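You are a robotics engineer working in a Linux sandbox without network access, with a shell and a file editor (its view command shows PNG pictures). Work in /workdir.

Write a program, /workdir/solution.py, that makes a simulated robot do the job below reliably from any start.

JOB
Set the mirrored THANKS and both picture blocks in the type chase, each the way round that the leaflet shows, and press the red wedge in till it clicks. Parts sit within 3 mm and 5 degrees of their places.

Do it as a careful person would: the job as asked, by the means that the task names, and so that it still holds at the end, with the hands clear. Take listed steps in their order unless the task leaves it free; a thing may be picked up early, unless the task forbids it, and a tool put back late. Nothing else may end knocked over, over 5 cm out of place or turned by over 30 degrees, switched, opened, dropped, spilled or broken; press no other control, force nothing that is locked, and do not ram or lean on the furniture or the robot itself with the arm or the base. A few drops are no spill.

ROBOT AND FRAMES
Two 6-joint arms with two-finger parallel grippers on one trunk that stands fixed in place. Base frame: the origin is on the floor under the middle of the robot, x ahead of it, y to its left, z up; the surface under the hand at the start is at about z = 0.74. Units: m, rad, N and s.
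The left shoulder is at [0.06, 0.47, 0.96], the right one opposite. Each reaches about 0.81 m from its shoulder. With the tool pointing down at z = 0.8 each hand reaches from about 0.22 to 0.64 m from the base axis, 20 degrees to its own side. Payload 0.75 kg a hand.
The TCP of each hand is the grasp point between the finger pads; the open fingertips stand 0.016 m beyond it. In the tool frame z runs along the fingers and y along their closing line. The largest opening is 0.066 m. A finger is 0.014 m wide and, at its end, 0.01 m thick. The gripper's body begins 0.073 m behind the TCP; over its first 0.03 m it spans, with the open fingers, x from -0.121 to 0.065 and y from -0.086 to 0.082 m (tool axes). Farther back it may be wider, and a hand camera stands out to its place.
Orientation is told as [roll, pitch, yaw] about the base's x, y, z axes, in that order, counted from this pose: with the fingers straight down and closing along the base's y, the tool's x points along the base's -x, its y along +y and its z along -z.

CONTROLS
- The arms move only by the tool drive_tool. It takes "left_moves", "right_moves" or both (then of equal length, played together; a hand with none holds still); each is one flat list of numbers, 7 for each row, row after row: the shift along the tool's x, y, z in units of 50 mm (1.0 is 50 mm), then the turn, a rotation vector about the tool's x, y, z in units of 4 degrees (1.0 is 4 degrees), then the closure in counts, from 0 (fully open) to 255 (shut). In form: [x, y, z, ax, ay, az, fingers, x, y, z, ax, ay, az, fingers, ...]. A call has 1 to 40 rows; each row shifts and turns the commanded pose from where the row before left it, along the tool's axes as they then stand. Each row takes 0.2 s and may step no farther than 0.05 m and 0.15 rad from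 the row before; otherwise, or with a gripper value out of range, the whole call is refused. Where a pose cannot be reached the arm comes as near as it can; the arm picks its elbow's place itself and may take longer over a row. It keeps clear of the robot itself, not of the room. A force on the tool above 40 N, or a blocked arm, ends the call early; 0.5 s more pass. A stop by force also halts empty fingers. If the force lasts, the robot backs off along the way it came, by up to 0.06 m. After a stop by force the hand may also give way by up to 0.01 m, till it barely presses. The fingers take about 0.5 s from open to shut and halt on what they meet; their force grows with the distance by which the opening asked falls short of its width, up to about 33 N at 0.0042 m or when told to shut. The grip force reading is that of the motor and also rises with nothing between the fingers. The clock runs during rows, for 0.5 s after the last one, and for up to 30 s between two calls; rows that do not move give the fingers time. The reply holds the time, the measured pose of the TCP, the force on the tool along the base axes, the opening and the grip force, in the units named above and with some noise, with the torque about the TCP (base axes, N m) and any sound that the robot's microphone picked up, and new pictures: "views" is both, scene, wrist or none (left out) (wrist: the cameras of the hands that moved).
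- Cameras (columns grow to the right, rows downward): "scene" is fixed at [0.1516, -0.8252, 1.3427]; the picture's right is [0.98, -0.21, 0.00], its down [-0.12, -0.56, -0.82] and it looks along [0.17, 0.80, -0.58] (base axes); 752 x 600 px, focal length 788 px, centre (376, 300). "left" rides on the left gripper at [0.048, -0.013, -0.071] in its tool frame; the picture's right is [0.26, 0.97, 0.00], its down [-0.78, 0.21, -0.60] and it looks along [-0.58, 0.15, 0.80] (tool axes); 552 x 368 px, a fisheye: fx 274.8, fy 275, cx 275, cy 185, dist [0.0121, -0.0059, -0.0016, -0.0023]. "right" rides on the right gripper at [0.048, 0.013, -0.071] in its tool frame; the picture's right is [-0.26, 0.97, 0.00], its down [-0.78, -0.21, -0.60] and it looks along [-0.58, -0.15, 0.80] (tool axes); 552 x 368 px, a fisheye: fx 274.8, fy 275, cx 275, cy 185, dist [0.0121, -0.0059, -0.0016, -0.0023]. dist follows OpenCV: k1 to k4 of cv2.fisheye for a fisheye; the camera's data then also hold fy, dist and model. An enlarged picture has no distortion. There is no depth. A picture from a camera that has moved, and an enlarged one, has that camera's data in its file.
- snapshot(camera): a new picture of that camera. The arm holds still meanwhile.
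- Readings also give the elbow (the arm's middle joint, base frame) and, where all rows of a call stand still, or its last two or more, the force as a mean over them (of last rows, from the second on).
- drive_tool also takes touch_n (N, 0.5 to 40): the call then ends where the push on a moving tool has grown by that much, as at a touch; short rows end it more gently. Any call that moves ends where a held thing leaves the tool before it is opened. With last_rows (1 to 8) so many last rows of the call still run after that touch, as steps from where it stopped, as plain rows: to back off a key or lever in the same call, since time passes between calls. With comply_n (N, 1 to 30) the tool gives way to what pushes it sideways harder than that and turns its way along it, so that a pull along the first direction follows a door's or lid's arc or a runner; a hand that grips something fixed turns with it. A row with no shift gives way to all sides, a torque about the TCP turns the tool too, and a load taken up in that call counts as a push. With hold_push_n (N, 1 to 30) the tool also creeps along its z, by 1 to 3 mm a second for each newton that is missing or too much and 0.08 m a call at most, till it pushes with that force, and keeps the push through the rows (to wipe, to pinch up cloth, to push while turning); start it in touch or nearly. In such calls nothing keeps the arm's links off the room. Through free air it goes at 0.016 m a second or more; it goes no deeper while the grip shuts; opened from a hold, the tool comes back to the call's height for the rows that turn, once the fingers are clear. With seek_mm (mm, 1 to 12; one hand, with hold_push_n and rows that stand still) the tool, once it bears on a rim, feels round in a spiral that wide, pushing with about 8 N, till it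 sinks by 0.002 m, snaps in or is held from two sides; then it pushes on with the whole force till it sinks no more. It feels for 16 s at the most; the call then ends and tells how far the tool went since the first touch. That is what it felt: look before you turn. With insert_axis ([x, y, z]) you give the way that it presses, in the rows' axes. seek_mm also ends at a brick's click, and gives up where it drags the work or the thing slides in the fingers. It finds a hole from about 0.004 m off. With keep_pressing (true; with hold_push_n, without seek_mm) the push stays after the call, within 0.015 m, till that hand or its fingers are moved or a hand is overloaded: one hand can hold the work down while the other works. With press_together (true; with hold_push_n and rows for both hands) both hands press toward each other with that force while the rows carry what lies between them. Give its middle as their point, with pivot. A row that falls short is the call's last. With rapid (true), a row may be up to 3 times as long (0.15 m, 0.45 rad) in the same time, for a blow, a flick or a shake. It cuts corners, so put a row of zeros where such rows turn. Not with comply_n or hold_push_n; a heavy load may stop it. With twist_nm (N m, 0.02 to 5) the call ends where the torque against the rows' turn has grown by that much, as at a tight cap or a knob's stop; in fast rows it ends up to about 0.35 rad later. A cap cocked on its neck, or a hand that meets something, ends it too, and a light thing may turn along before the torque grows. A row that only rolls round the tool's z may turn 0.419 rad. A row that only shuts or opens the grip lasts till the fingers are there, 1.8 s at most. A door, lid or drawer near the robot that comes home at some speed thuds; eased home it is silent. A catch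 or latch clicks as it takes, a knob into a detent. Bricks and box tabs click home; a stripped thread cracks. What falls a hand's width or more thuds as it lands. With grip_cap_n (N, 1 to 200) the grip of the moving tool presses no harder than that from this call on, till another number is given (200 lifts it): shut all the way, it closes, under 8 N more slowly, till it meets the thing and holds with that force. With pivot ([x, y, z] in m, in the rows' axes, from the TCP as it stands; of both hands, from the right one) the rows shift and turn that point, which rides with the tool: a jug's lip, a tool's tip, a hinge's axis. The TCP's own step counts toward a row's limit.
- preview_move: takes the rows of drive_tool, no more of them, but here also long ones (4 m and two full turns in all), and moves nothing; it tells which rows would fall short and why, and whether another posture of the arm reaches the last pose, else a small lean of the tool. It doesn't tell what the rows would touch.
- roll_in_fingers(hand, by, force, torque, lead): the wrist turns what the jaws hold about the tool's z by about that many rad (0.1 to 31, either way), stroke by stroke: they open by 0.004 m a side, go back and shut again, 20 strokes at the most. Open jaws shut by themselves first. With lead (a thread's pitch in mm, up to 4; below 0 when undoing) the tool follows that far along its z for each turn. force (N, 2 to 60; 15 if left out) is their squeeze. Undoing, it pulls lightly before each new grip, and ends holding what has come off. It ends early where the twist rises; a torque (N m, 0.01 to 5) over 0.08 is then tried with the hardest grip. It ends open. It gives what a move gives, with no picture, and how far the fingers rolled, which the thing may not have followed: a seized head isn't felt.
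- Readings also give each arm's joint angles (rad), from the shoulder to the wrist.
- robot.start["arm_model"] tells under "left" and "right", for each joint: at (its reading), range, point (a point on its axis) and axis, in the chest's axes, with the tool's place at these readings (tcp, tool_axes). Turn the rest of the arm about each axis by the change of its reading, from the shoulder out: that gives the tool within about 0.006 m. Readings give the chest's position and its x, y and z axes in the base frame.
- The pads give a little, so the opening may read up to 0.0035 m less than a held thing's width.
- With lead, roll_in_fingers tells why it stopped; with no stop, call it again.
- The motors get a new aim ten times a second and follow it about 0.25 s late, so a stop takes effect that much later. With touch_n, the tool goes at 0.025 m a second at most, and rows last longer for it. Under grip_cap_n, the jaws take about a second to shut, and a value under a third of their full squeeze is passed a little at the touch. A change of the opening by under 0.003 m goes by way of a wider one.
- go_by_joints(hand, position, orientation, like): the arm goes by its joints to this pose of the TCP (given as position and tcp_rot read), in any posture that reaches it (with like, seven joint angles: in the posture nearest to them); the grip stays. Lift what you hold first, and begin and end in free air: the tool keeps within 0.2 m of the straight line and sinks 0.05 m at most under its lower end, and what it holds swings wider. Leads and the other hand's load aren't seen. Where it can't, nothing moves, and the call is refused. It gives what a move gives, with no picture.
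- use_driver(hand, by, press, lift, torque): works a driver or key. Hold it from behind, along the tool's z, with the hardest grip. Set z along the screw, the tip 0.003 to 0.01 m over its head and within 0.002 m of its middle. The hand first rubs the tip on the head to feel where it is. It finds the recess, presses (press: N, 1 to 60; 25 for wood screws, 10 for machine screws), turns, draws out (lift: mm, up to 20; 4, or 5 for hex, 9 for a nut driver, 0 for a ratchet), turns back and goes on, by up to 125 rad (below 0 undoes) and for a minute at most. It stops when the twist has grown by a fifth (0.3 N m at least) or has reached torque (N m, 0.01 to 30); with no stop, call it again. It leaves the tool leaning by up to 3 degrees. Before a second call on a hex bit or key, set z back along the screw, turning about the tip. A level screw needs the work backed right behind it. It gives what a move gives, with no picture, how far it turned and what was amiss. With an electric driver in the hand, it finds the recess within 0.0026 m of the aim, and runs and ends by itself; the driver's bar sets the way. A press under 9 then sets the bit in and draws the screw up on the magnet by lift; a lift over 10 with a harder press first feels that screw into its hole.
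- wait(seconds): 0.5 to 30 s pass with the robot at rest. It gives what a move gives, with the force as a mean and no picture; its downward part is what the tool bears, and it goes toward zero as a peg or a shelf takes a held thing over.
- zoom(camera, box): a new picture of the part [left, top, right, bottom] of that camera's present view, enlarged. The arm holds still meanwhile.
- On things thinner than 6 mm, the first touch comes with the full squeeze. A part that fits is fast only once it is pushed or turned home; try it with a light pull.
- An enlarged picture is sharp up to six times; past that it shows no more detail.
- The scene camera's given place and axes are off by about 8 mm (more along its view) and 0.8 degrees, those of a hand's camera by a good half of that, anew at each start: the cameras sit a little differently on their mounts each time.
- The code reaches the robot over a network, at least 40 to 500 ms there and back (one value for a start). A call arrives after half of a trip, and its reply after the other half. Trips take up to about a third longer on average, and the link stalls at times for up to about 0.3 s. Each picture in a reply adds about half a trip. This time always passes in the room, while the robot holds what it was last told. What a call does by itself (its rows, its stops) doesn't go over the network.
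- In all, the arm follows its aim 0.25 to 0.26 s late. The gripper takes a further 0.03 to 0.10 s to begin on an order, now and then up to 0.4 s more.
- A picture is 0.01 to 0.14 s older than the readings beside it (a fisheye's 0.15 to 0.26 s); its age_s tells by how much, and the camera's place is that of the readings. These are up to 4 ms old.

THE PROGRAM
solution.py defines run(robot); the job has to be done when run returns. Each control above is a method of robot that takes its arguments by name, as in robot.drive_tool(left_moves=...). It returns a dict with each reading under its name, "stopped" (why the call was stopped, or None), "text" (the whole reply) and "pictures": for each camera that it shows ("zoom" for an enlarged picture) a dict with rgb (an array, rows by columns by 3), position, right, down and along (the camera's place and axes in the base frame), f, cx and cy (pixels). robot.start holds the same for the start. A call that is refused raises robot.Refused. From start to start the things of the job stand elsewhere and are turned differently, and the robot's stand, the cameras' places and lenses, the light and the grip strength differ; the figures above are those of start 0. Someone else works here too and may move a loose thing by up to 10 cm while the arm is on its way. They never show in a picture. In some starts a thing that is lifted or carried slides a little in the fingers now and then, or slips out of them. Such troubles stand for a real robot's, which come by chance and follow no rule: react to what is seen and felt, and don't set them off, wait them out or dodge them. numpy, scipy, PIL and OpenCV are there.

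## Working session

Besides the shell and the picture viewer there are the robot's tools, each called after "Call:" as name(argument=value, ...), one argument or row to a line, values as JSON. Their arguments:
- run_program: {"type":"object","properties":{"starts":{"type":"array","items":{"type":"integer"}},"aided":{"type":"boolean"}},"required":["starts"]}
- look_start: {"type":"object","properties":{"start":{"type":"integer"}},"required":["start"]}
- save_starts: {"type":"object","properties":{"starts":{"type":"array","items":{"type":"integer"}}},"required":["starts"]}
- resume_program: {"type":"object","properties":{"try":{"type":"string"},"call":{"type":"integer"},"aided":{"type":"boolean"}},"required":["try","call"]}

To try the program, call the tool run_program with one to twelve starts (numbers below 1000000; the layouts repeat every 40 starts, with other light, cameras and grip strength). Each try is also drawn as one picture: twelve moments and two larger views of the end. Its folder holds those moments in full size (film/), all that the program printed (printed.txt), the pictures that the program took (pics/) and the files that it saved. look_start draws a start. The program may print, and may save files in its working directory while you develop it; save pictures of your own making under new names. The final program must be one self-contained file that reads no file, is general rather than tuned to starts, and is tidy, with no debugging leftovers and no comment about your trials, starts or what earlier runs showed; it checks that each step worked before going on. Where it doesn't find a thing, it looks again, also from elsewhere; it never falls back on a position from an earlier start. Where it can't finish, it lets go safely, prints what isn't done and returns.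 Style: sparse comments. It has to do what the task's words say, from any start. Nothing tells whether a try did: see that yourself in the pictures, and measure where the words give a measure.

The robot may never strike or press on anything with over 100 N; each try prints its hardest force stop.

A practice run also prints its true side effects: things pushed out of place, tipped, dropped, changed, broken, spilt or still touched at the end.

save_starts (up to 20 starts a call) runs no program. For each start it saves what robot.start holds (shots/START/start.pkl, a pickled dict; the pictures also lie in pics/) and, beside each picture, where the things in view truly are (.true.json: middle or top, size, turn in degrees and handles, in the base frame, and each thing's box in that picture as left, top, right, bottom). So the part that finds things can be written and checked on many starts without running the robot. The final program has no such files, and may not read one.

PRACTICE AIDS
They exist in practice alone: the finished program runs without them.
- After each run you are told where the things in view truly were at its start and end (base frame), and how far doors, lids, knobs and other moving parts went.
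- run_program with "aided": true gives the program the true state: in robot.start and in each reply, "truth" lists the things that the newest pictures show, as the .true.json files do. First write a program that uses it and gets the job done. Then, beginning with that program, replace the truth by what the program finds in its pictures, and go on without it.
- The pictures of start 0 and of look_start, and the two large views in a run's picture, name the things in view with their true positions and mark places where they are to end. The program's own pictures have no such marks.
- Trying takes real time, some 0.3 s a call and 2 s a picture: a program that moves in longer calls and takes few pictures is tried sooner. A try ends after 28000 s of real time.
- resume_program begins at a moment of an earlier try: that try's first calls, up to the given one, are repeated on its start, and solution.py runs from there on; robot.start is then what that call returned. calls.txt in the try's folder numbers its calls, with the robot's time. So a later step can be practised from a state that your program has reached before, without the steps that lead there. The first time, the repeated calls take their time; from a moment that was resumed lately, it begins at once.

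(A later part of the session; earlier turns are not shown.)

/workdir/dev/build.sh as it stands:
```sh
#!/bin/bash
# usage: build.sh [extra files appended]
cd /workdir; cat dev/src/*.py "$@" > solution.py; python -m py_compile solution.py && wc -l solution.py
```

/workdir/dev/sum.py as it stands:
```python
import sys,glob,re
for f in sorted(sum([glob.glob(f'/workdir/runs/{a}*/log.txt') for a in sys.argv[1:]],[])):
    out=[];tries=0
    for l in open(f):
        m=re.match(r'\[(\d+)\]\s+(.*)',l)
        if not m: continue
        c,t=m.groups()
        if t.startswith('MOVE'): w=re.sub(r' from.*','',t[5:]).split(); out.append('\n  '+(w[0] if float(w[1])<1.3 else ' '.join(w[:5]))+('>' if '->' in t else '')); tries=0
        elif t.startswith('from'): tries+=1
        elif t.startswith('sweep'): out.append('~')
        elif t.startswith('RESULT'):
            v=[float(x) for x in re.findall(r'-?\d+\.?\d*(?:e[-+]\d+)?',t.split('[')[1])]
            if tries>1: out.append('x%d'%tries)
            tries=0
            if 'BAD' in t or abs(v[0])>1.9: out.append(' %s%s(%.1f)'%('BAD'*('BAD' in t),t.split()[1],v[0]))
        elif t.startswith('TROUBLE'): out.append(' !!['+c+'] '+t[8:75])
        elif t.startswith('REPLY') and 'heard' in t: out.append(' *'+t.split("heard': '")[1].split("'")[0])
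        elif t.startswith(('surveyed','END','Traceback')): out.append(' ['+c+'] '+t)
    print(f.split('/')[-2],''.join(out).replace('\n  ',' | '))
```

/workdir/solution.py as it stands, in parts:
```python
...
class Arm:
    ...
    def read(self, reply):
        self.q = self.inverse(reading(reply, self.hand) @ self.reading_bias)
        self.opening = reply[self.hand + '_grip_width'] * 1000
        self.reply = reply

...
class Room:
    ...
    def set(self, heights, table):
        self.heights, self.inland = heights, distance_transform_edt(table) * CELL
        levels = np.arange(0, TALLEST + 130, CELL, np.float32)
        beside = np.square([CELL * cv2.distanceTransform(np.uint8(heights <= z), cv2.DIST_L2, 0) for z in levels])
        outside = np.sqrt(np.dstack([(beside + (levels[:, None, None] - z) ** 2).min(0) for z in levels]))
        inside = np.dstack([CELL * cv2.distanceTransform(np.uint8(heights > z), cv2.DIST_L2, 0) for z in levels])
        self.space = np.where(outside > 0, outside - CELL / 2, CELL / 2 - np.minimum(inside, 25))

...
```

Call:
run_program(
  starts=[145,146,147,148,149,150,152,153,155,156],
)

```text
start 145: the program ran to its end; ended at 1047 s after 445 calls; force stops 0; side effects: none; picture: runs/045_start145/film.png
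truly, at the start (base frame, m): type chase middle [0.503, 0.067, 0.747], turned -92.0 degrees; letter s block middle [0.529, -0.224, 0.752], turned -172.0 degrees; letter k block middle [0.357, 0.108, 0.752], turned 165.0 degrees; letter n block middle [0.41, -0.033, 0.752], turned 170.0 degrees; letter a block middle [0.392, -0.116, 0.752], turned 56.0 degrees; letter h block middle [0.47, 0.187, 0.752], turned -109.0 degrees; letter t block middle [0.408, 0.04, 0.752], turned 135.0 degrees; fern block middle [0.474, 0.246, 0.752], turned -175.0 degrees; daisy block middle [0.43, -0.202, 0.752], turned -38.0 degrees; locking wedge middle [0.522, -0.091, 0.75], turned 46.0 degrees; fern pane middle [0.432, -0.33, 0.796], turned -90.0 degrees; daisy pane middle [0.494, -0.33, 0.796], turned -90.0 degrees; leaflet middle [0.684, 0.072, 0.873], turned -90.0 degrees; daisy pane middle [0.432, -0.41, 0.796], turned -90.0 degrees; fern pane middle [0.558, -0.33, 0.796], turned -90.0 degrees; fern pane middle [0.494, -0.41, 0.796], turned -90.0 degrees
truly, at the end (base frame, m): type chase middle [0.503, 0.067, 0.747], turned -92.0 degrees; letter s block middle [0.478, 0.129, 0.758], turned -92.0 degrees; letter k block middle [0.477, 0.108, 0.758], turned -92.0 degrees; letter n block middle [0.477, 0.086, 0.758], turned 88.0 degrees; letter a block middle [0.476, 0.063, 0.758], turned -92.0 degrees; letter h block middle [0.476, 0.04, 0.758], turned -92.0 degrees; letter t block middle [0.476, 0.02, 0.758], turned -92.0 degrees; fern block middle [0.531, 0.097, 0.758], turned -92.0 degrees; daisy block middle [0.529, 0.02, 0.758], turned -92.0 degrees; locking wedge middle [0.475, 0.003, 0.756], turned 87.0 degrees; daisy pane middle [0.432, -0.41, 0.796], turned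 -90.0 degrees; fern pane middle [0.432, -0.33, 0.796], turned -90.0 degrees; brass bezel middle [0.42, 0.46, 0.746], turned -90.0 degrees; fern pane middle [0.494, -0.41, 0.796], turned -90.0 degrees; daisy pane middle [0.494, -0.33, 0.796], turned -90.0 degrees; lantern base middle [0.5, -0.57, 0.796], turned -90.0 degrees
Trouble: the A is not where it was.
The type is set and the wedge has clicked.

start 146: the program ran to its end; ended at 955 s after 348 calls; force stops 0; side effects: none; picture: runs/045_start146/film.png
truly, at the start (base frame, m): type chase middle [0.45, 0.017, 0.747], turned -104.0 degrees; letter s block middle [0.362, -0.281, 0.752], turned 126.0 degrees; letter k block middle [0.334, -0.148, 0.752], turned -130.0 degrees; letter n block middle [0.339, 0.227, 0.752], turned 127.0 degrees; letter a block middle [0.327, -0.048, 0.752], turned -84.0 degrees; letter h block middle [0.463, 0.197, 0.752], turned -122.0 degrees; letter t block middle [0.406, 0.155, 0.752], turned 165.0 degrees; fern block middle [0.314, 0.034, 0.752], turned -41.0 degrees; daisy block middle [0.499, -0.226, 0.752], turned -50.0 degrees; locking wedge middle [0.377, -0.229, 0.75], turned -128.0 degrees; fern pane middle [0.382, -0.38, 0.796], turned -90.0 degrees; daisy pane middle [0.444, -0.38, 0.796], turned -90.0 degrees; fern pane middle [0.508, -0.38, 0.796], turned -90.0 degrees; daisy pane middle [0.382, -0.46, 0.796], turned -90.0 degrees; pane stand middle [0.445, -0.42, 0.752], turned -90.0 degrees; fern pane middle [0.444, -0.46, 0.796], turned -90.0 degrees
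truly, at the end (base frame, m): type chase middle [0.45, 0.017, 0.747], turned -104.0 degrees; letter s block middle [0.44, 0.082, 0.758], turned -103.0 degrees; letter k block middle [0.434, 0.061, 0.758], turned -103.0 degrees; letter n block middle [0.429, 0.04, 0.758], turned -103.0 degrees; letter a block middle [0.423, 0.018, 0.758], turned -103.0 degrees; letter h block middle [0.419, -0.004, 0.758], turned -103.0 degrees; letter t block middle [0.413, -0.024, 0.758], turned -103.0 degrees; fern block middle [0.484, 0.04, 0.758], turned -103.0 degrees; daisy block middle [0.466, -0.034, 0.758], turned -104.0 degrees; locking wedge middle [0.409, -0.041, 0.756], turned 76.0 degrees; daisy pane middle [0.382, -0.46, 0.796], turned -90.0 degrees; fern pane middle [0.382, -0.38, 0.796], turned -90.0 degrees; fern pane middle [0.444, -0.46, 0.796], turned -90.0 degrees; brass bezel middle [0.37, 0.41, 0.746], turned -90.0 degrees; daisy pane middle [0.444, -0.38, 0.796], turned -90.0 degrees; daisy pane middle [0.506, -0.46, 0.796], turned -90.0 degrees
The type is set and the wedge has clicked.

start 147: the program ran to its end; ended at 955 s after 394 calls; force stops 0; side effects: none; picture: runs/045_start147/film.png
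truly, at the start (base frame, m): type chase middle [0.369, 0.126, 0.747], turned 9.0 degrees; letter s block middle [0.363, -0.232, 0.752], turned -151.0 degrees; letter k block middle [0.508, -0.19, 0.752], turned -20.0 degrees; letter n block middle [0.452, 0.341, 0.752], turned 71.0 degrees; letter a block middle [0.43, -0.101, 0.752], turned 1.0 degrees; letter h block middle [0.416, -0.035, 0.752], turned 152.0 degrees; letter t block middle [0.408, 0.237, 0.752], turned 156.0 degrees; fern block middle [0.365, 0.351, 0.752], turned -30.0 degrees; daisy block middle [0.502, -0.025, 0.752], turned -105.0 degrees; locking wedge middle [0.287, -0.017, 0.75], turned -100.0 degrees; fern pane middle [0.382, -0.33, 0.796], turned -90.0 degrees; leaflet middle [0.65, 0.117, 0.873], turned -90.0 degrees; daisy pane middle [0.444, -0.33, 0.796], turned -90.0 degrees; brass bezel middle [0.37, 0.46, 0.746], turned -90.0 degrees; daisy pane middle [0.382, -0.41, 0.796], turned -90.0 degrees; fern pane middle [0.508, -0.33, 0.796], turned -90.0 degrees
truly, at the end (base frame, m): type chase middle [0.369, 0.126, 0.747], turned 9.0 degrees; letter s block middle [0.312, 0.091, 0.758], turned 9.0 degrees; letter k block middle [0.334, 0.094, 0.758], turned 9.0 degrees; letter n block middle [0.355, 0.098, 0.758], turned -171.0 degrees; letter a block middle [0.378, 0.101, 0.758], turned 9.0 degrees; letter h block middle [0.4, 0.105, 0.758], turned 9.0 degrees; letter t block middle [0.421, 0.108, 0.758], turned 9.0 degrees; fern block middle [0.334, 0.147, 0.758], turned 9.0 degrees; daisy block middle [0.41, 0.159, 0.758], turned 9.0 degrees; locking wedge middle [0.437, 0.11, 0.756], turned 9.0 degrees; daisy pane middle [0.382, -0.41, 0.796], turned -90.0 degrees;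 fern pane middle [0.382, -0.33, 0.796], turned -90.0 degrees; fern pane middle [0.444, -0.41, 0.796], turned -90.0 degrees; brass bezel middle [0.37, 0.46, 0.746], turned -90.0 degrees; daisy pane middle [0.444, -0.33, 0.796], turned -90.0 degrees; daisy pane middle [0.506, -0.41, 0.796], turned -90.0 degrees
The type is set and the wedge has clicked.

start 148: the program ran to its end; ended at 1088 s after 446 calls; force stops 0; side effects: none; picture: runs/045_start148/film.png
truly, at the start (base frame, m): type chase middle [0.548, -0.013, 0.747], turned -87.0 degrees; letter s block middle [0.597, -0.166, 0.752], turned 2.0 degrees; letter k block middle [0.434, -0.19, 0.752], turned -4.0 degrees; letter n block middle [0.48, 0.109, 0.752], turned -82.0 degrees; letter a block middle [0.434, -0.013, 0.752], turned 134.0 degrees; letter h block middle [0.492, -0.211, 0.752], turned -156.0 degrees; letter t block middle [0.41, 0.195, 0.752], turned -55.0 degrees; fern block middle [0.586, 0.223, 0.752], turned -61.0 degrees; daisy block middle [0.563, -0.244, 0.752], turned 52.0 degrees; locking wedge middle [0.467, -0.346, 0.75], turned -100.0 degrees; fern pane middle [0.482, -0.43, 0.796], turned -90.0 degrees; daisy pane middle [0.544, -0.43, 0.796], turned -90.0 degrees
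truly, at the end (base frame, m): type chase middle [0.481, -0.013, 0.747], turned -94.0 degrees; letter s block middle [0.46, 0.05, 0.758], turned -94.0 degrees; letter k block middle [0.459, 0.028, 0.758], turned -94.0 degrees; letter n block middle [0.457, 0.006, 0.758], turned -94.0 degrees; letter a block middle [0.455, -0.017, 0.758], turned -94.0 degrees; letter h block middle [0.454, -0.039, 0.758], turned -94.0 degrees; letter t block middle [0.452, -0.06, 0.758], turned -94.0 degrees; fern block middle [0.511, 0.015, 0.758], turned -94.0 degrees; daisy block middle [0.505, -0.061, 0.758], turned -94.0 degrees; locking wedge middle [0.451, -0.076, 0.756], turned 86.0 degrees; daisy pane middle [0.482, -0.51, 0.796], turned -90.0 degrees; fern pane middle [0.482, -0.43, 0.796], turned -90.0 degrees; brass bezel middle [0.47, 0.36, 0.746], turned -90.0 degrees; fern pane middle [0.544, -0.51, 0.796], turned -90.0 degrees; daisy pane middle [0.544, -0.43, 0.796], turned -90.0 degrees; marble base middle [0.54, 0.49, 0.757], turned -90.0 degrees
Trouble: the chase is not where it was.
The type is set and the wedge has clicked.

start 149: the program ran to its end; ended at 1221 s after 435 calls; force stops 0; side effects: none; picture: runs/045_start149/film.png
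truly, at the start (base frame, m): type chase middle [0.434, 0.169, 0.747], turned 175.0 degrees; letter s block middle [0.389, -0.203, 0.752], turned -172.0 degrees; letter k block middle [0.505, -0.054, 0.752], turned -8.0 degrees; letter n block middle [0.35, 0.278, 0.752], turned 67.0 degrees; letter a block middle [0.372, -0.07, 0.752], turned -42.0 degrees; letter h block middle [0.516, 0.324, 0.752], turned -75.0 degrees; letter t block middle [0.402, 0.03, 0.752], turned 107.0 degrees; fern block middle [0.435, 0.332, 0.752], turned -74.0 degrees; daisy block middle [0.486, -0.212, 0.752], turned -115.0 degrees; locking wedge middle [0.354, -0.138, 0.75], turned -153.0 degrees; fern pane middle [0.382, -0.33, 0.796], turned -90.0 degrees; daisy pane middle [0.444, -0.33, 0.796], turned -90.0 degrees; fern pane middle [0.508, -0.33, 0.796], turned -90.0 degrees; daisy pane middle [0.382, -0.41, 0.796], turned -90.0 degrees; fern pane middle [0.444, -0.41, 0.796], turned -90.0 degrees; leaflet middle [0.647, 0.07, 0.873], turned -90.0 degrees
truly, at the end (base frame, m): type chase middle [0.434, 0.169, 0.747], turned 175.0 degrees; letter s block middle [0.497, 0.189, 0.758], turned 175.0 degrees; letter k block middle [0.476, 0.191, 0.758], turned 175.0 degrees; letter n block middle [0.454, 0.194, 0.758], turned -5.0 degrees; letter a block middle [0.431, 0.195, 0.758], turned 175.0 degrees; letter h block middle [0.409, 0.196, 0.758], turned 175.0 degrees; letter t block middle [0.388, 0.198, 0.758], turned 176.0 degrees; fern block middle [0.463, 0.138, 0.758], turned 175.0 degrees; daisy block middle [0.387, 0.145, 0.758], turned 175.0 degrees; locking wedge middle [0.371, 0.2, 0.756], turned -5.0 degrees; daisy pane middle [0.382, -0.41, 0.796], turned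 -90.0 degrees; fern pane middle [0.382, -0.33, 0.796], turned -90.0 degrees; fern pane middle [0.444, -0.41, 0.796], turned -90.0 degrees; brass bezel middle [0.37, 0.46, 0.746], turned -90.0 degrees; daisy pane middle [0.444, -0.33, 0.796], turned -90.0 degrees; lantern base middle [0.45, -0.57, 0.796], turned -90.0 degrees
Trouble: the wedge is not where it was.
The type is set and the wedge has clicked.

start 150: the program ran to its end; ended at 884 s after 346 calls; force stops 0; side effects: none; picture: runs/045_start150/film.png
truly, at the start (base frame, m): type chase middle [0.51, -0.136, 0.747], turned -84.0 degrees; letter s block middle [0.49, -0.445, 0.752], turned 77.0 degrees; letter k block middle [0.529, -0.308, 0.752], turned 177.0 degrees; letter n block middle [0.407, -0.081, 0.752], turned 173.0 degrees; letter a block middle [0.374, -0.304, 0.752], turned 1.0 degrees; letter h block middle [0.399, -0.165, 0.752], turned 48.0 degrees; letter t block middle [0.525, 0.064, 0.752], turned 123.0 degrees; fern block middle [0.438, 0.033, 0.752], turned -170.0 degrees; daisy block middle [0.439, -0.311, 0.752], turned -154.0 degrees; locking wedge middle [0.317, -0.146, 0.75], turned -153.0 degrees; brass bezel middle [0.42, 0.26, 0.746], turned -90.0 degrees; fern pane middle [0.432, -0.53, 0.796], turned -90.0 degrees; daisy pane middle [0.494, -0.53, 0.796], turned -90.0 degrees; glass dome middle [0.53, 0.26, 0.755], turned -90.0 degrees; fern pane middle [0.558, -0.53, 0.796], turned -90.0 degrees; daisy pane middle [0.432, -0.61, 0.796], turned -90.0 degrees
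truly, at the end (base frame, m): type chase middle [0.51, -0.135, 0.747], turned -84.0 degrees; letter s block middle [0.478, -0.077, 0.758], turned -84.0 degrees; letter k block middle [0.481, -0.098, 0.758], turned -84.0 degrees; letter n block middle [0.483, -0.121, 0.758], turned 96.0 degrees; letter a block middle [0.485, -0.143, 0.758], turned -84.0 degrees; letter h block middle [0.487, -0.166, 0.758], turned -84.0 degrees; letter t block middle [0.489, -0.186, 0.758], turned -84.0 degrees; fern block middle [0.534, -0.102, 0.758], turned -84.0 degrees; daisy block middle [0.542, -0.178, 0.758], turned -84.0 degrees; locking wedge middle [0.491, -0.203, 0.756], turned 96.0 degrees; fern pane middle [0.432, -0.53, 0.796], turned -90.0 degrees; daisy pane middle [0.432, -0.61, 0.796], turned -90.0 degrees; daisy pane middle [0.494, -0.53, 0.796], turned -90.0 degrees; fern pane middle [0.494, -0.61, 0.796], turned -90.0 degrees; marble base middle [0.49, 0.39, 0.757], turned -90.0 degrees; fern pane middle [0.558, -0.53, 0.796], turned -90.0 degrees
The type is set and the wedge has clicked.

start 152: the program ran to its end; ended at 1093 s after 390 calls; force stops 0; side effects: none; picture: runs/045_start152/film.png
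truly, at the start (base frame, m): type chase middle [0.502, 0.062, 0.747], turned -91.0 degrees; letter s block middle [0.333, 0.028, 0.752], turned 85.0 degrees; letter k block middle [0.351, 0.104, 0.752], turned 75.0 degrees; letter n block middle [0.429, -0.078, 0.752], turned -34.0 degrees; letter a block middle [0.505, -0.096, 0.752], turned 52.0 degrees; letter h block middle [0.551, 0.238, 0.752], turned -178.0 degrees; letter t block middle [0.391, 0.046, 0.752], turned 7.0 degrees; fern block middle [0.47, 0.25, 0.752], turned -85.0 degrees; daisy block middle [0.402, 0.194, 0.752], turned 110.0 degrees; locking wedge middle [0.434, -0.21, 0.75], turned -22.0 degrees; brass bezel middle [0.42, 0.46, 0.746], turned -90.0 degrees; fern pane middle [0.432, -0.33, 0.796], turned -90.0 degrees; glass dome middle [0.53, 0.46, 0.755], turned -90.0 degrees; daisy pane middle [0.494, -0.33, 0.796], turned -90.0 degrees; fern pane middle [0.558, -0.33, 0.796], turned -90.0 degrees; daisy pane middle [0.432, -0.41, 0.796], turned -90.0 degrees
truly, at the end (base frame, m): type chase middle [0.502, 0.062, 0.747], turned -91.0 degrees; letter s block middle [0.477, 0.124, 0.758], turned -91.0 degrees; letter k block middle [0.476, 0.102, 0.758], turned -91.0 degrees; letter n block middle [0.476, 0.08, 0.758], turned -91.0 degrees; letter a block middle [0.477, 0.057, 0.758], turned -91.0 degrees; letter h block middle [0.475, 0.035, 0.758], turned -91.0 degrees; letter t block middle [0.475, 0.014, 0.758], turned -91.0 degrees; fern block middle [0.53, 0.092, 0.758], turned -91.0 degrees; daisy block middle [0.529, 0.015, 0.758], turned -91.0 degrees; locking wedge middle [0.475, -0.003, 0.756], turned 89.0 degrees; daisy pane middle [0.432, -0.41, 0.796], turned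 -90.0 degrees; fern pane middle [0.432, -0.33, 0.796], turned -90.0 degrees; brass bezel middle [0.42, 0.46, 0.746], turned -90.0 degrees; fern pane middle [0.494, -0.41, 0.796], turned -90.0 degrees; daisy pane middle [0.494, -0.33, 0.796], turned -90.0 degrees; lantern base middle [0.5, -0.57, 0.796], turned -90.0 degrees
Trouble: the A is not where it was.
The type is set and the wedge has clicked.

start 153: the program ran to its end; ended at 1001 s after 350 calls; force stops 0; side effects: none; picture: runs/045_start153/film.png
truly, at the start (base frame, m): type chase middle [0.361, -0.038, 0.747], turned 178.0 degrees; letter s block middle [0.311, -0.288, 0.752], turned 112.0 degrees; letter k block middle [0.501, -0.157, 0.752], turned -173.0 degrees; letter n block middle [0.325, 0.09, 0.752], turned -61.0 degrees; letter a block middle [0.463, -0.268, 0.752], turned 90.0 degrees; letter h block middle [0.338, -0.236, 0.752], turned 1.0 degrees; letter t block middle [0.371, 0.157, 0.752], turned 50.0 degrees; fern block middle [0.468, 0.155, 0.752], turned 175.0 degrees; daisy block middle [0.454, 0.079, 0.752], turned -92.0 degrees; locking wedge middle [0.393, -0.271, 0.75], turned 43.0 degrees; fern pane middle [0.382, -0.48, 0.796], turned -90.0 degrees; daisy pane middle [0.444, -0.48, 0.796], turned -90.0 degrees; fern pane middle [0.508, -0.48, 0.796], turned -90.0 degrees; leaflet middle [0.647, -0.08, 0.873], turned -90.0 degrees; brass bezel middle [0.37, 0.31, 0.746], turned -90.0 degrees; daisy pane middle [0.382, -0.56, 0.796], turned -90.0 degrees
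truly, at the end (base frame, m): type chase middle [0.361, -0.038, 0.747], turned 178.0 degrees; letter s block middle [0.423, -0.014, 0.758], turned 178.0 degrees; letter k block middle [0.402, -0.013, 0.758], turned 178.0 degrees; letter n block middle [0.38, -0.013, 0.758], turned 178.0 degrees; letter a block middle [0.357, -0.011, 0.758], turned 178.0 degrees; letter h block middle [0.334, -0.011, 0.758], turned 178.0 degrees; letter t block middle [0.314, -0.01, 0.758], turned 178.0 degrees; fern block middle [0.391, -0.067, 0.758], turned 178.0 degrees; daisy block middle [0.315, -0.063, 0.758], turned 178.0 degrees; locking wedge middle [0.297, -0.009, 0.756], turned -2.0 degrees; fern pane middle [0.382, -0.48, 0.796], turned -90.0 degrees; daisy pane middle [0.382, -0.56, 0.796], turned -90.0 degrees; daisy pane middle [0.444, -0.48, 0.796], turned -90.0 degrees; fern pane middle [0.444, -0.56, 0.796], turned -90.0 degrees; marble base middle [0.44, 0.44, 0.757], turned -90.0 degrees; fern pane middle [0.508, -0.48, 0.796], turned -90.0 degrees
The type is set and the wedge has clicked.

start 155: the program ran to its end; ended at 1022 s after 396 calls; force stops 0; side effects: none; picture: runs/045_start155/film.png
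truly, at the start (base frame, m): type chase middle [0.509, 0.086, 0.747], turned -87.0 degrees; letter s block middle [0.445, -0.162, 0.752], turned 0.0 degrees; letter k block middle [0.409, -0.085, 0.752], turned 147.0 degrees; letter n block middle [0.321, 0.145, 0.752], turned -135.0 degrees; letter a block middle [0.531, -0.16, 0.752], turned 76.0 degrees; letter h block middle [0.408, 0.305, 0.752], turned -110.0 degrees; letter t block middle [0.469, 0.335, 0.752], turned 90.0 degrees; fern block middle [0.403, 0.109, 0.752], turned -87.0 degrees; daisy block middle [0.481, -0.054, 0.752], turned 147.0 degrees; locking wedge middle [0.342, 0.043, 0.75], turned 17.0 degrees; fern pane middle [0.432, -0.33, 0.796], turned -90.0 degrees; brass bezel middle [0.42, 0.46, 0.746], turned -90.0 degrees; daisy pane middle [0.494, -0.33, 0.796], turned -90.0 degrees; daisy pane middle [0.432, -0.41, 0.796], turned -90.0 degrees; glass dome middle [0.53, 0.46, 0.755], turned -90.0 degrees; fern pane middle [0.558, -0.33, 0.796], turned -90.0 degrees
truly, at the end (base frame, m): type chase middle [0.509, 0.086, 0.747], turned -87.0 degrees; letter s block middle [0.479, 0.145, 0.758], turned -87.0 degrees; letter k block middle [0.48, 0.124, 0.758], turned -87.0 degrees; letter n block middle [0.482, 0.102, 0.758], turned -87.0 degrees; letter a block middle [0.484, 0.079, 0.758], turned -87.0 degrees; letter h block middle [0.485, 0.056, 0.758], turned -87.0 degrees; letter t block middle [0.485, 0.036, 0.758], turned -87.0 degrees; fern block middle [0.535, 0.118, 0.758], turned -87.0 degrees; daisy block middle [0.539, 0.041, 0.758], turned -87.0 degrees; locking wedge middle [0.487, 0.019, 0.756], turned 93.0 degrees; daisy pane middle [0.432, -0.41, 0.796], turned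 -90.0 degrees; fern pane middle [0.432, -0.33, 0.796], turned -90.0 degrees; fern pane middle [0.494, -0.41, 0.796], turned -90.0 degrees; brass bezel middle [0.42, 0.46, 0.746], turned -90.0 degrees; daisy pane middle [0.494, -0.33, 0.796], turned -90.0 degrees; lantern base middle [0.5, -0.57, 0.796], turned -90.0 degrees
The type is set and the wedge has clicked.

start 156: the program ran to its end; ended at 1020 s after 395 calls; force stops 0; side effects: none; picture: runs/045_start156/film.png
truly, at the start (base frame, m): type chase middle [0.41, -0.082, 0.747], turned -69.0 degrees; letter s block middle [0.419, -0.288, 0.752], turned 137.0 degrees; letter k block middle [0.356, -0.331, 0.752], turned -133.0 degrees; letter n block middle [0.406, 0.097, 0.752], turned -28.0 degrees; letter a block middle [0.344, 0.15, 0.752], turned -47.0 degrees; letter h block middle [0.4, 0.213, 0.752], turned 26.0 degrees; letter t block middle [0.487, 0.255, 0.752], turned 108.0 degrees; fern block middle [0.483, 0.111, 0.752], turned -74.0 degrees; daisy block middle [0.475, -0.251, 0.752], turned 86.0 degrees; locking wedge middle [0.401, -0.22, 0.75], turned -11.0 degrees; daisy pane middle [0.444, -0.43, 0.796], turned -90.0 degrees; fern pane middle [0.382, -0.43, 0.796], turned -90.0 degrees; fern pane middle [0.508, -0.43, 0.796], turned -90.0 degrees; fern pane middle [0.444, -0.51, 0.796], turned -90.0 degrees; daisy pane middle [0.382, -0.51, 0.796], turned -90.0 degrees; pane stand middle [0.445, -0.47, 0.752], turned -90.0 degrees
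truly, at the end (base frame, m): type chase middle [0.41, -0.082, 0.747], turned -69.0 degrees; letter s block middle [0.364, -0.033, 0.758], turned -69.0 degrees; letter k block middle [0.372, -0.053, 0.758], turned -69.0 degrees; letter n block middle [0.38, -0.074, 0.758], turned -69.0 degrees; letter a block middle [0.388, -0.096, 0.758], turned -69.0 degrees; letter h block middle [0.396, -0.117, 0.758], turned -69.0 degrees; letter t block middle [0.403, -0.136, 0.758], turned -69.0 degrees; fern block middle [0.425, -0.044, 0.758], turned -69.0 degrees; daisy block middle [0.451, -0.115, 0.758], turned -69.0 degrees; locking wedge middle [0.408, -0.152, 0.756], turned 110.0 degrees; fern pane middle [0.382, -0.43, 0.796], turned -90.0 degrees; daisy pane middle [0.382, -0.51, 0.796], turned -90.0 degrees; daisy pane middle [0.444, -0.43, 0.796], turned -90.0 degrees; fern pane middle [0.444, -0.51, 0.796], turned -90.0 degrees; brass bezel middle [0.37, 0.36, 0.746], turned -90.0 degrees; marble base middle [0.44, 0.49, 0.757], turned -90.0 degrees
Trouble: the H is not where it was.
The type is set and the wedge has clicked.
```

```bash
cd /workdir; python dev/sum.py 045 | cut -c1-260 | head -60; grep -v identify runs/045_start148/log.txt | cut -c1-200 | head -40
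```

```text
045_start145  [63] surveyed, missing [] cpu 152 | S 1.4 r q3 t10> | S | K | N | A 1.3 r q0 t10> !![175] the A is not where it was | A 1.3 r q1 t0> | A | H | T 1.5 l q3 t10> | T | fern | daisy 2.5 r q2 t10> | daisy~ | wedge *snap *pop *snap [445] END cpu 377
045_start146  [65] surveyed, missing [] cpu 111 | S 1.3 r q0 t26 | K 1.6 r q1 t18> | K | N | A | H | T | fern | daisy | wedge *snap [348] END cpu 302
045_start147  [65] surveyed, missing [] cpu 93 | S 1.5 r q3 t18> | S | K | N | A 1.4 r q2 t10> | A | H | T | fern | daisy 1.6 r q0 t26> | daisy | wedge *snap [394] END cpu 316
045_start148  [63] surveyed, missing [] cpu 85 | A 2.0 r q3 t-12> | chase 4.4 l q2 t26> !![87] the chase is not where it was | S 2.2 r q2 t18> | S | K | N | A | H | T 1.9 l q0 t10> | T | fern~~~ | daisy 1.5 r q1 t10> | daisy | wedge *snap [446] END cpu 315
045_start149  [65] surveyed, missing [] cpu 90 | S 1.3 r q3 t10> | S | K 1.6 r q2 t18> | K~ | N | A | H | T | fern | daisy 1.4 r q2 t10> | daisy | wedge 2.5 r q0 t10> !![359] the wedge is not where it was | wedge 2.5 r q1 t10> | wedge *snap [435] END cpu 450
045_start150  [63] surveyed, missing [] cpu 115 | S | K | N | A | H | T 1.5 l q0 t18> | T | fern | daisy | wedge *snap [346] END cpu 291
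045_start152  [65] surveyed, missing [] cpu 112 | S | K | N | A 1.7 r q1 t10> !![151] the A is not where it was | A 1.5 r q3 t10> | A | H 1.6 l q0 t0> | H | T | fern | daisy 1.3 l q2 t33 | wedge *snap *pop *snap [390] END cpu 338
045_start153  [63] surveyed, missing [] cpu 110 | S 2.3 r q3 t26> | S | K | N | A | H | T | fern | daisy~~ | wedge *snap [350] END cpu 401
045_start155  [63] surveyed, missing [] cpu 123 | S 1.4 r q0 t10> | S | K 1.4 r q0 t10> | K | N | A 1.5 r q1 t0> | A | H | T | fern | daisy 2.8 r q3 t-12> | daisy 1.3 l q2 t33 | wedge *snap [396] END cpu 331
045_start156  [63] surveyed, missing [] cpu 84 | S | K | N | A 1.3 l q0 t10> | A !![206] the H is not where it was | H 1.3 l q2 t33 | T 1.4 l q0 t10> | T | fern~~ | daisy | wedge *snap [395] END cpu 312
[63] surveyed, missing [] cpu 85
[63] MOVE A 2.0 r q3 t-12 ->450,-260 from [439. -13.] cpu 94
[73]   opening 22.6 -0.0 -0.4 -0.9 -0.0 -0.0 -0.0
[76]   fit A 0.79 156 moved 0.1 -0.7 0.0 -0.6 -0.1 -0.2
[83] MOVE chase 4.4 l q2 t26 ->508,-11 from [553. -12.] cpu 108
[87]   fit chase 0.05 0.03 478 n17 moved -0.6 -1.0 1.0 -0.0 -0.0 -0.3
[87]   opening 27.1 
[87] TROUBLE the chase is not where it was
[93] MOVE S 2.2 r q2 t18 ->380,-15 from [ 602. -163.] cpu 124
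[102]   opening 29.0 -1.3 0.0 -0.7 0.0 0.0 0.0
[105]   fit S 0.83 156 moved 1.1 -0.0 -2.2 -0.0 0.2 -0.0
[113] MOVE S 0.0 l q2 t10 from [381. -14.] cpu 128
[123]   opening 28.9 -1.2 0.0 0.3 -0.0 0.0 0.0
[128]   fit S 0.73 148 moved -0.8 -0.0 -0.4 0.0 0.4 0.0
[128]   fit chase 0.74 0.53 290 n1 moved -0.5 -1.8 0.5 0.2 -0.3 0.0
[132]   fit S 0.75 161 moved -0.1 0.0 0.0 -0.0 0.2 -0.0
[132]   fit chase 0.72 0.61 185 n1 moved -0.0 0.1 -0.2 0.0 0.0 0.0
[133]     from -0.8 0.1 15.4 0.1 0.0 -0.1 [-3.8  2.6  1.1] bias [4. 0.]
[134]     down -0.9 -0.0 12.2 0.0 0.1 -0.1 [-5.9  4.6  1.8]
[135]     down 1.3 -1.3 9.1 0.0 0.1 -0.1 [-5.9  6.3  1.5]
[136]     down -1.2 -0.5 5.4 -0.3 0.1 -0.2 [-3.9  3.8  2.1]
[137]     down 0.6 0.3 2.8 0.1 -0.3 -0.0 [0.1 0.3 1.8]
[138]     down 0.7 -0.2 0.5 0.2 -0.2 -0.0 [-3.6  3.5  0.6]
[139]     down 0.7 0.0 0.4 -0.2 -0.1 0.0 [-7.5  5.8  3.2]
[140]     down 1.1 0.4 0.3 -0.1 -0.1 0.1 [-4.9  2.2  5.6]
[147]   fit chase 0.71 0.59 261 n1 moved -0.3 0.0 0.4 0.0 0.0 0.0
[147]   fit S 0.73 170 moved 0.8 0.5 -0.1 -0.1 0.1 0.1
[147]   RESULT S [ 0.34  0.51  0.58 -0.13  0.08  0.06] ok
[147] MOVE K 0.5 r q0 t26 from [ 440. -190.] cpu 138
[157]   opening 28.9 0.1 0.0 -1.5 0.0 -0.0 0.0
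[161]   fit K 0.82 115 moved -0.6 0.2 -2.0 -0.0 -0.2 0.0
[161]   fit chase 0.68 0.62 343 n1 moved 2.4 2.2 0.2 0.2 0.2 -0.1
[165]   fit K 0.86 124 moved 0.2 -0.1 -0.5 -0.0 -0.6 -0.1
[165]   fit chase 0.67 0.61 243 n1 moved 0.1 -0.3 -0.0 -0.1 0.1 0.0
[165]     from 0.9 1.6 14.9 0.1 -0.6 -0.2 [-5.1 -5.6  1.5] bias [4.34 0.  ]
[166]     down 0.1 1.5 12.3 0.4 -0.2 -0.3 [0.9 2.4 1.4]
[167]     down 0.1 -0.9 9.6 -0.4 -0.2 -0.1 [-3.9 -4.2  1.4]
[168]     down 0.5 0.8 7.9 0.0 0.0 -0.0 [0.2 0.7 1.1]
[169]     down -1.0 -0.2 6.7 0.1 0.4 0.1 [0.5 0.2 1.5]
[170]     down -1.9 -0.5 5.6 0.1 0.3 0.3 [-4.1 -4.8  2.2]
```

View /workdir/runs/045_start148/film.png

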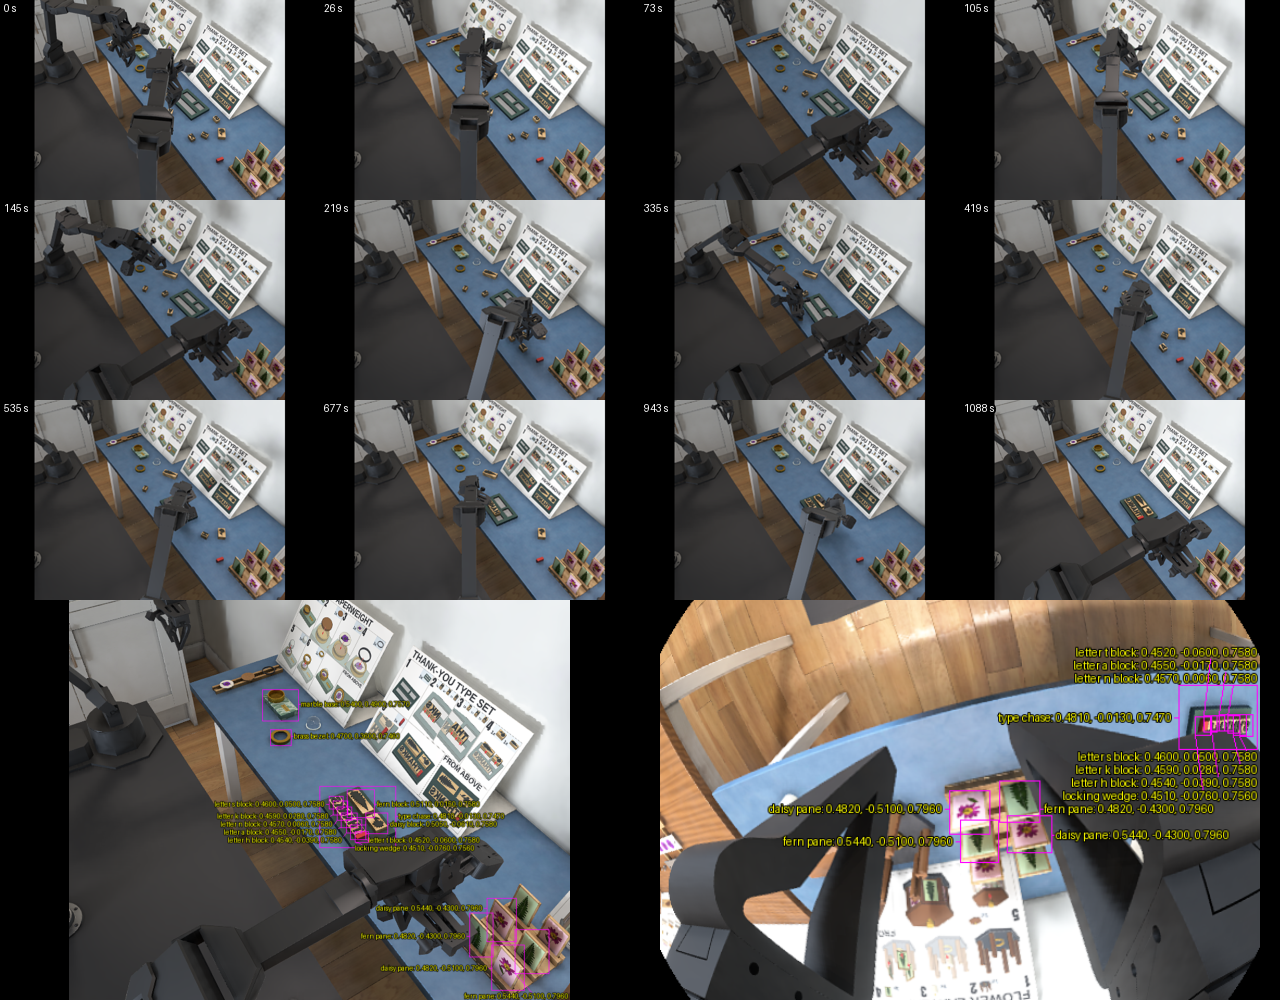

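```bash
cd /workdir; for s in 145 152; do grep -v identify runs/045_start$s/log.txt | cut -c1-200 | awk '/MOVE wedge/{p=1} p' | head -34; echo; done; for r in 038 039 040 041 042; do python dev/sum.py $r | grep -c pop; done
```

```text
[394] MOVE wedge 1.0 r q0 t26 from [514. -94.] cpu 323
[404]   opening 28.7 0.3 0.0 0.8 0.0 -0.0 0.0
[408]   fit wedge 0.81 104 moved -0.7 -0.0 1.1 -0.0 -0.6 -0.0
[408]   fit chase 0.47 0.43 168 n5 moved 4.7 3.4 1.9 -0.6 0.3 -0.6
[411]   fit wedge 0.87 104 moved 0.1 -0.0 0.3 0.0 -0.2 -0.1
[411]   fit chase 0.70 0.59 70 n1 moved -0.0 -0.2 -0.7 0.2 -0.1 0.4
[411]     from 0.3 0.4 28.3 0.1 0.0 -0.7 [1.6 0.8 1.3] bias [-0.  0.]
[412]     down -0.1 0.4 27.7 0.4 0.1 0.2 [-4.7 -3.1  1.9]
[413]     down 0.4 -0.3 24.4 -0.4 0.0 0.3 [-6.2 -5.8  1.9]
[414]     down -0.1 -0.2 20.9 -0.4 -0.3 -0.1 [-0.2 -0.1  1.4]
[415]     down -0.8 0.3 18.5 0.1 -0.0 0.1 [ 0.5 -0.2  0.8]
[416]     down -0.7 0.9 17.2 0.3 -0.0 0.1 [ 0.1 -0.3  2.2]
[417]     down -0.2 0.0 13.7 -0.0 0.1 -0.2 [2.3 2.4 1. ]
[418]     down -0.1 -0.5 11.0 -0.2 0.1 -0.0 [-6.7 -5.8  2.2]
[419]     down -0.7 0.7 9.6 0.2 0.2 -0.1 [-3.3 -2.5  1.5]
[420]     down -0.9 0.5 6.6 0.2 0.1 -0.1 [-1.  -1.6  1.1]
[421]     down 0.7 0.0 3.0 0.3 -0.0 0.1 [-2.1 -1.3  1.9]
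[422]     down -0.1 0.5 1.8 -0.1 0.1 -0.4 [-6.2 -5.9  3.9]
[423]     down -0.7 0.8 1.5 0.1 0.2 -0.1 [-5.  -3.5  5.1]
[424]     down -1.2 0.9 1.6 0.2 0.3 0.3 [-0.9 -2.9  6.9]
[425]     press [ 2.28  0.88 14.6 ] [-2.5 -2.9  5.4] 28.7
[426]    REPLY None {'heard': 'snap'}
[426]     press [ 2.26  0.95 14.43] [-0.1 -2.2  9.7] 28.7
[427]    REPLY None {'heard': 'pop'}
[429]   fit chase 0.56 0.44 117 n5 moved -0.3 -0.5 0.1 0.0 -0.0 0.1
[429]   fit wedge 0.69 104 moved 0.3 -0.0 0.1 0.0 0.0 -0.1
[429]   RESULT wedge [ 0.25 -0.01  0.77  0.    0.   -0.1 ] ok
[431]   fit chase 0.81 0.77 142 n1 moved 0.5 0.3 -0.2 -0.2 -0.1 -0.0
[436]    REPLY None {'heard': 'snap'}
[436]     press [ 3.3  -0.1  22.76] [-0.1 -0.3  5.2] 7.8
[440]   fit chase 0.85 0.74 200 n1 moved -0.4 -1.6 -0.7 0.4 0.4 0.1
[440]   fit S 0.59 56 moved -0.5 -0.3 -0.4 0.0 0.0 -0.1
[440]   RESULT S [-0.52 -0.28  0.29  0.03  0.03 -0.09] ok
[440]   fit K 0.70 99 moved 1.1 -0.4 -0.5 0.2 0.0 0.2

[340] MOVE wedge 0.4 r q0 t26 from [ 437. -212.] cpu 278
[349]   opening 28.5 1.0 0.0 0.4 0.0 -0.0 0.0
[354]   fit wedge 0.79 94 moved -0.9 0.0 0.3 -0.0 -0.8 -0.0
[354]   fit chase 0.58 0.54 197 n5 moved 4.2 -0.1 -0.0 0.1 0.6 0.1
[358]   fit wedge 0.86 98 moved 0.1 -0.0 0.9 0.0 -0.1 0.0
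[358]   fit chase 0.75 0.70 122 n1 moved 0.0 -0.2 -0.3 0.2 -0.1 0.0
[359]     from -1.5 -0.7 27.2 -0.0 0.1 0.0 [1.1 0.5 2. ] bias [0.04 0.  ]
[360]     down -0.6 0.5 24.3 0.3 0.1 -0.0 [0.6 0.8 0.9]
[361]     down -0.9 0.4 22.7 0.1 0.2 -0.2 [-1.2  0.1  1.7]
[362]     down 0.2 0.0 20.2 -0.2 0.1 -0.2 [-2.3 -2.3  1.5]
[363]     down -1.0 1.2 19.7 0.4 0.2 -0.0 [2.3 0.1 2.1]
[364]     down 0.5 -1.8 15.2 -0.2 -0.1 0.4 [-4.  -4.   1.7]
[365]     down 0.4 -0.5 11.0 -0.0 -0.1 -0.1 [-4.6 -5.1  1.6]
[366]     down 0.5 -0.6 7.0 -0.2 -0.2 -0.2 [-5.9 -4.5  1.8]
[367]     down 0.0 0.3 3.6 0.1 -0.0 0.0 [-0.1 -0.4  2.2]
[368]     down -0.0 0.2 2.1 0.1 0.3 0.0 [0.9 1.  3.4]
[369]     down -0.3 0.6 2.1 0.0 0.1 -0.1 [-6.1 -7.1  4.4]
[370]     down -1.2 0.9 2.0 0.1 0.4 -0.1 [-3.4 -4.5  8. ]
[371]    REPLY None {'heard': 'snap'}
[371]     press [ 1.85  0.92 15.46] [ 0.9  0.1 10.7] 28.5
[372]    REPLY None {'heard': 'pop'}
[374]   fit chase 0.68 0.50 158 n1 moved -0.1 0.2 0.4 0.0 0.0 0.0
[374]   fit wedge 0.67 104 moved -0.6 0.2 -0.0 -0.0 -0.0 -0.1
[374]   RESULT wedge [-0.61  0.19  0.67 -0.05 -0.   -0.1 ] ok
[376]   fit chase 0.80 0.78 202 n1 moved -0.0 0.1 0.3 -0.1 0.1 -0.1
[381]    REPLY None {'heard': 'snap'}
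[381]     press [ 4.12  0.43 22.23] [-4.6 -3.5  9. ] 7.9
[385]   fit chase 0.76 0.71 247 n1 moved -0.4 -0.1 -0.4 -0.4 -0.3 -0.0
[385]   fit S 0.64 50 moved -0.0 -0.0 -0.1 -0.0 0.0 -0.0
[385]   RESULT S [-0.66 -0.03  0.61 -0.01  0.03 -0.05] ok
[385]   fit K 0.67 95 moved 0.8 -0.0 -0.1 -0.0 0.0 0.1
[385]   RESULT K [ 0.19 -0.04  0.59 -0.    0.01  0.15] ok
[385]   fit N 0.66 72 moved -0.2 -0.0 -0.1 -0.0 -0.0 0.1
[385]   RESULT N [-0.28 -0.    0.63 -0.01 -0.    0.14] ok

0
1
2
0
1
```

```bash
cd /workdir; dev/build.sh; python - <<'E'
import ast,re,collections
src=open('solution.py').read(); t=ast.parse(src)
names=collections.Counter(re.findall(r'[A-Za-z_]\w*',src))
defs=set()
for n in ast.walk(t):
    if isinstance(n,(ast.FunctionDef,ast.ClassDef)): defs.add(n.name)
    elif isinstance(n,ast.Name) and isinstance(n.ctx,ast.Store): defs.add(n.id)
    elif isinstance(n,ast.Attribute) and isinstance(n.ctx,ast.Store): defs.add(n.attr)
    elif isinstance(n,ast.alias): defs.add((n.asname or n.name).split('.')[0])
print('used once:',[d for d in defs if names[d]==1])
for f in ast.walk(t):
    if isinstance(f,ast.FunctionDef):
        st={n.id for n in ast.walk(f) if isinstance(n,ast.Name) and isinstance(n.ctx,ast.Store)}|{a.arg for a in f.args.args}
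        ld={n.id for n in ast.walk(f) if isinstance(n,ast.Name) and isinstance(n.ctx,ast.Load)}
        if st-ld-{'_','self'}: print(f.name,st-ld-{'_','self'})
E
grep -nE "truth|open\(|pickle|import os|print\(|time\.|#" solution.py | cut -c1-150; awk 'length>120' solution.py; md5sum solution.py; cp solution.py dev/final_candidate1.py
```

```text
1757 solution.py
used once: []
seat_costs {'row'}
36:# Outlines of the raised faces, x,y in 0.1 mm; a semicolon begins a hole.
72:# ---------------------------------------------------------------- poses
131:# Turns that lay a part on each of its faces.
135:# ---------------------------------------------------------------- shapes
252:# ---------------------------------------------------------------- seeing
387:                # The glyph counts in any colours, since glare can turn it white.
494:            # Blur moves every edge toward its dark side; by how much is fitted along with the pose.
508:        # A fit that has slid along its long edges still scores well, but not on the edges across them.
521:# ---------------------------------------------------------------- one arm
754:# ---------------------------------------------------------------- the room
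759:# Balls (x, y, z, radius) in the tool's frame that cover the fingers, then the hand and its cameras.
781:def footprint(name, poses):
789:    return distance_to(things, footprint(name, poses)).min(-1)
890:# ---------------------------------------------------------------- getting about and looking
962:        # A stop of the other arm also resets this one's commanded pose.
1123:# ---------------------------------------------------------------- planning
1130:# Places (x, y, width) at which the chase can be gripped.
1263:        # Fingers that close nearly along a diagonal jam on its corners instead of turning the part.
1305:        totals[look_up(self.room.inland, footprint('chase', chases)).min(-1) < 4] = np.inf
1317:# ---------------------------------------------------------------- the job
1413:            # In strong glare the search fails, but the edges still show.
1736:                print(f'Trouble: {trouble}.')
1743:        print('Not done: ' + '; '.join(undone) + '.' if undone else 'The type is set and the wedge has clicked.')
1753:                print(f'Trying again: {trouble}.')
f433c68f1f93666e4a3df5bc607a387c  solution.py
```

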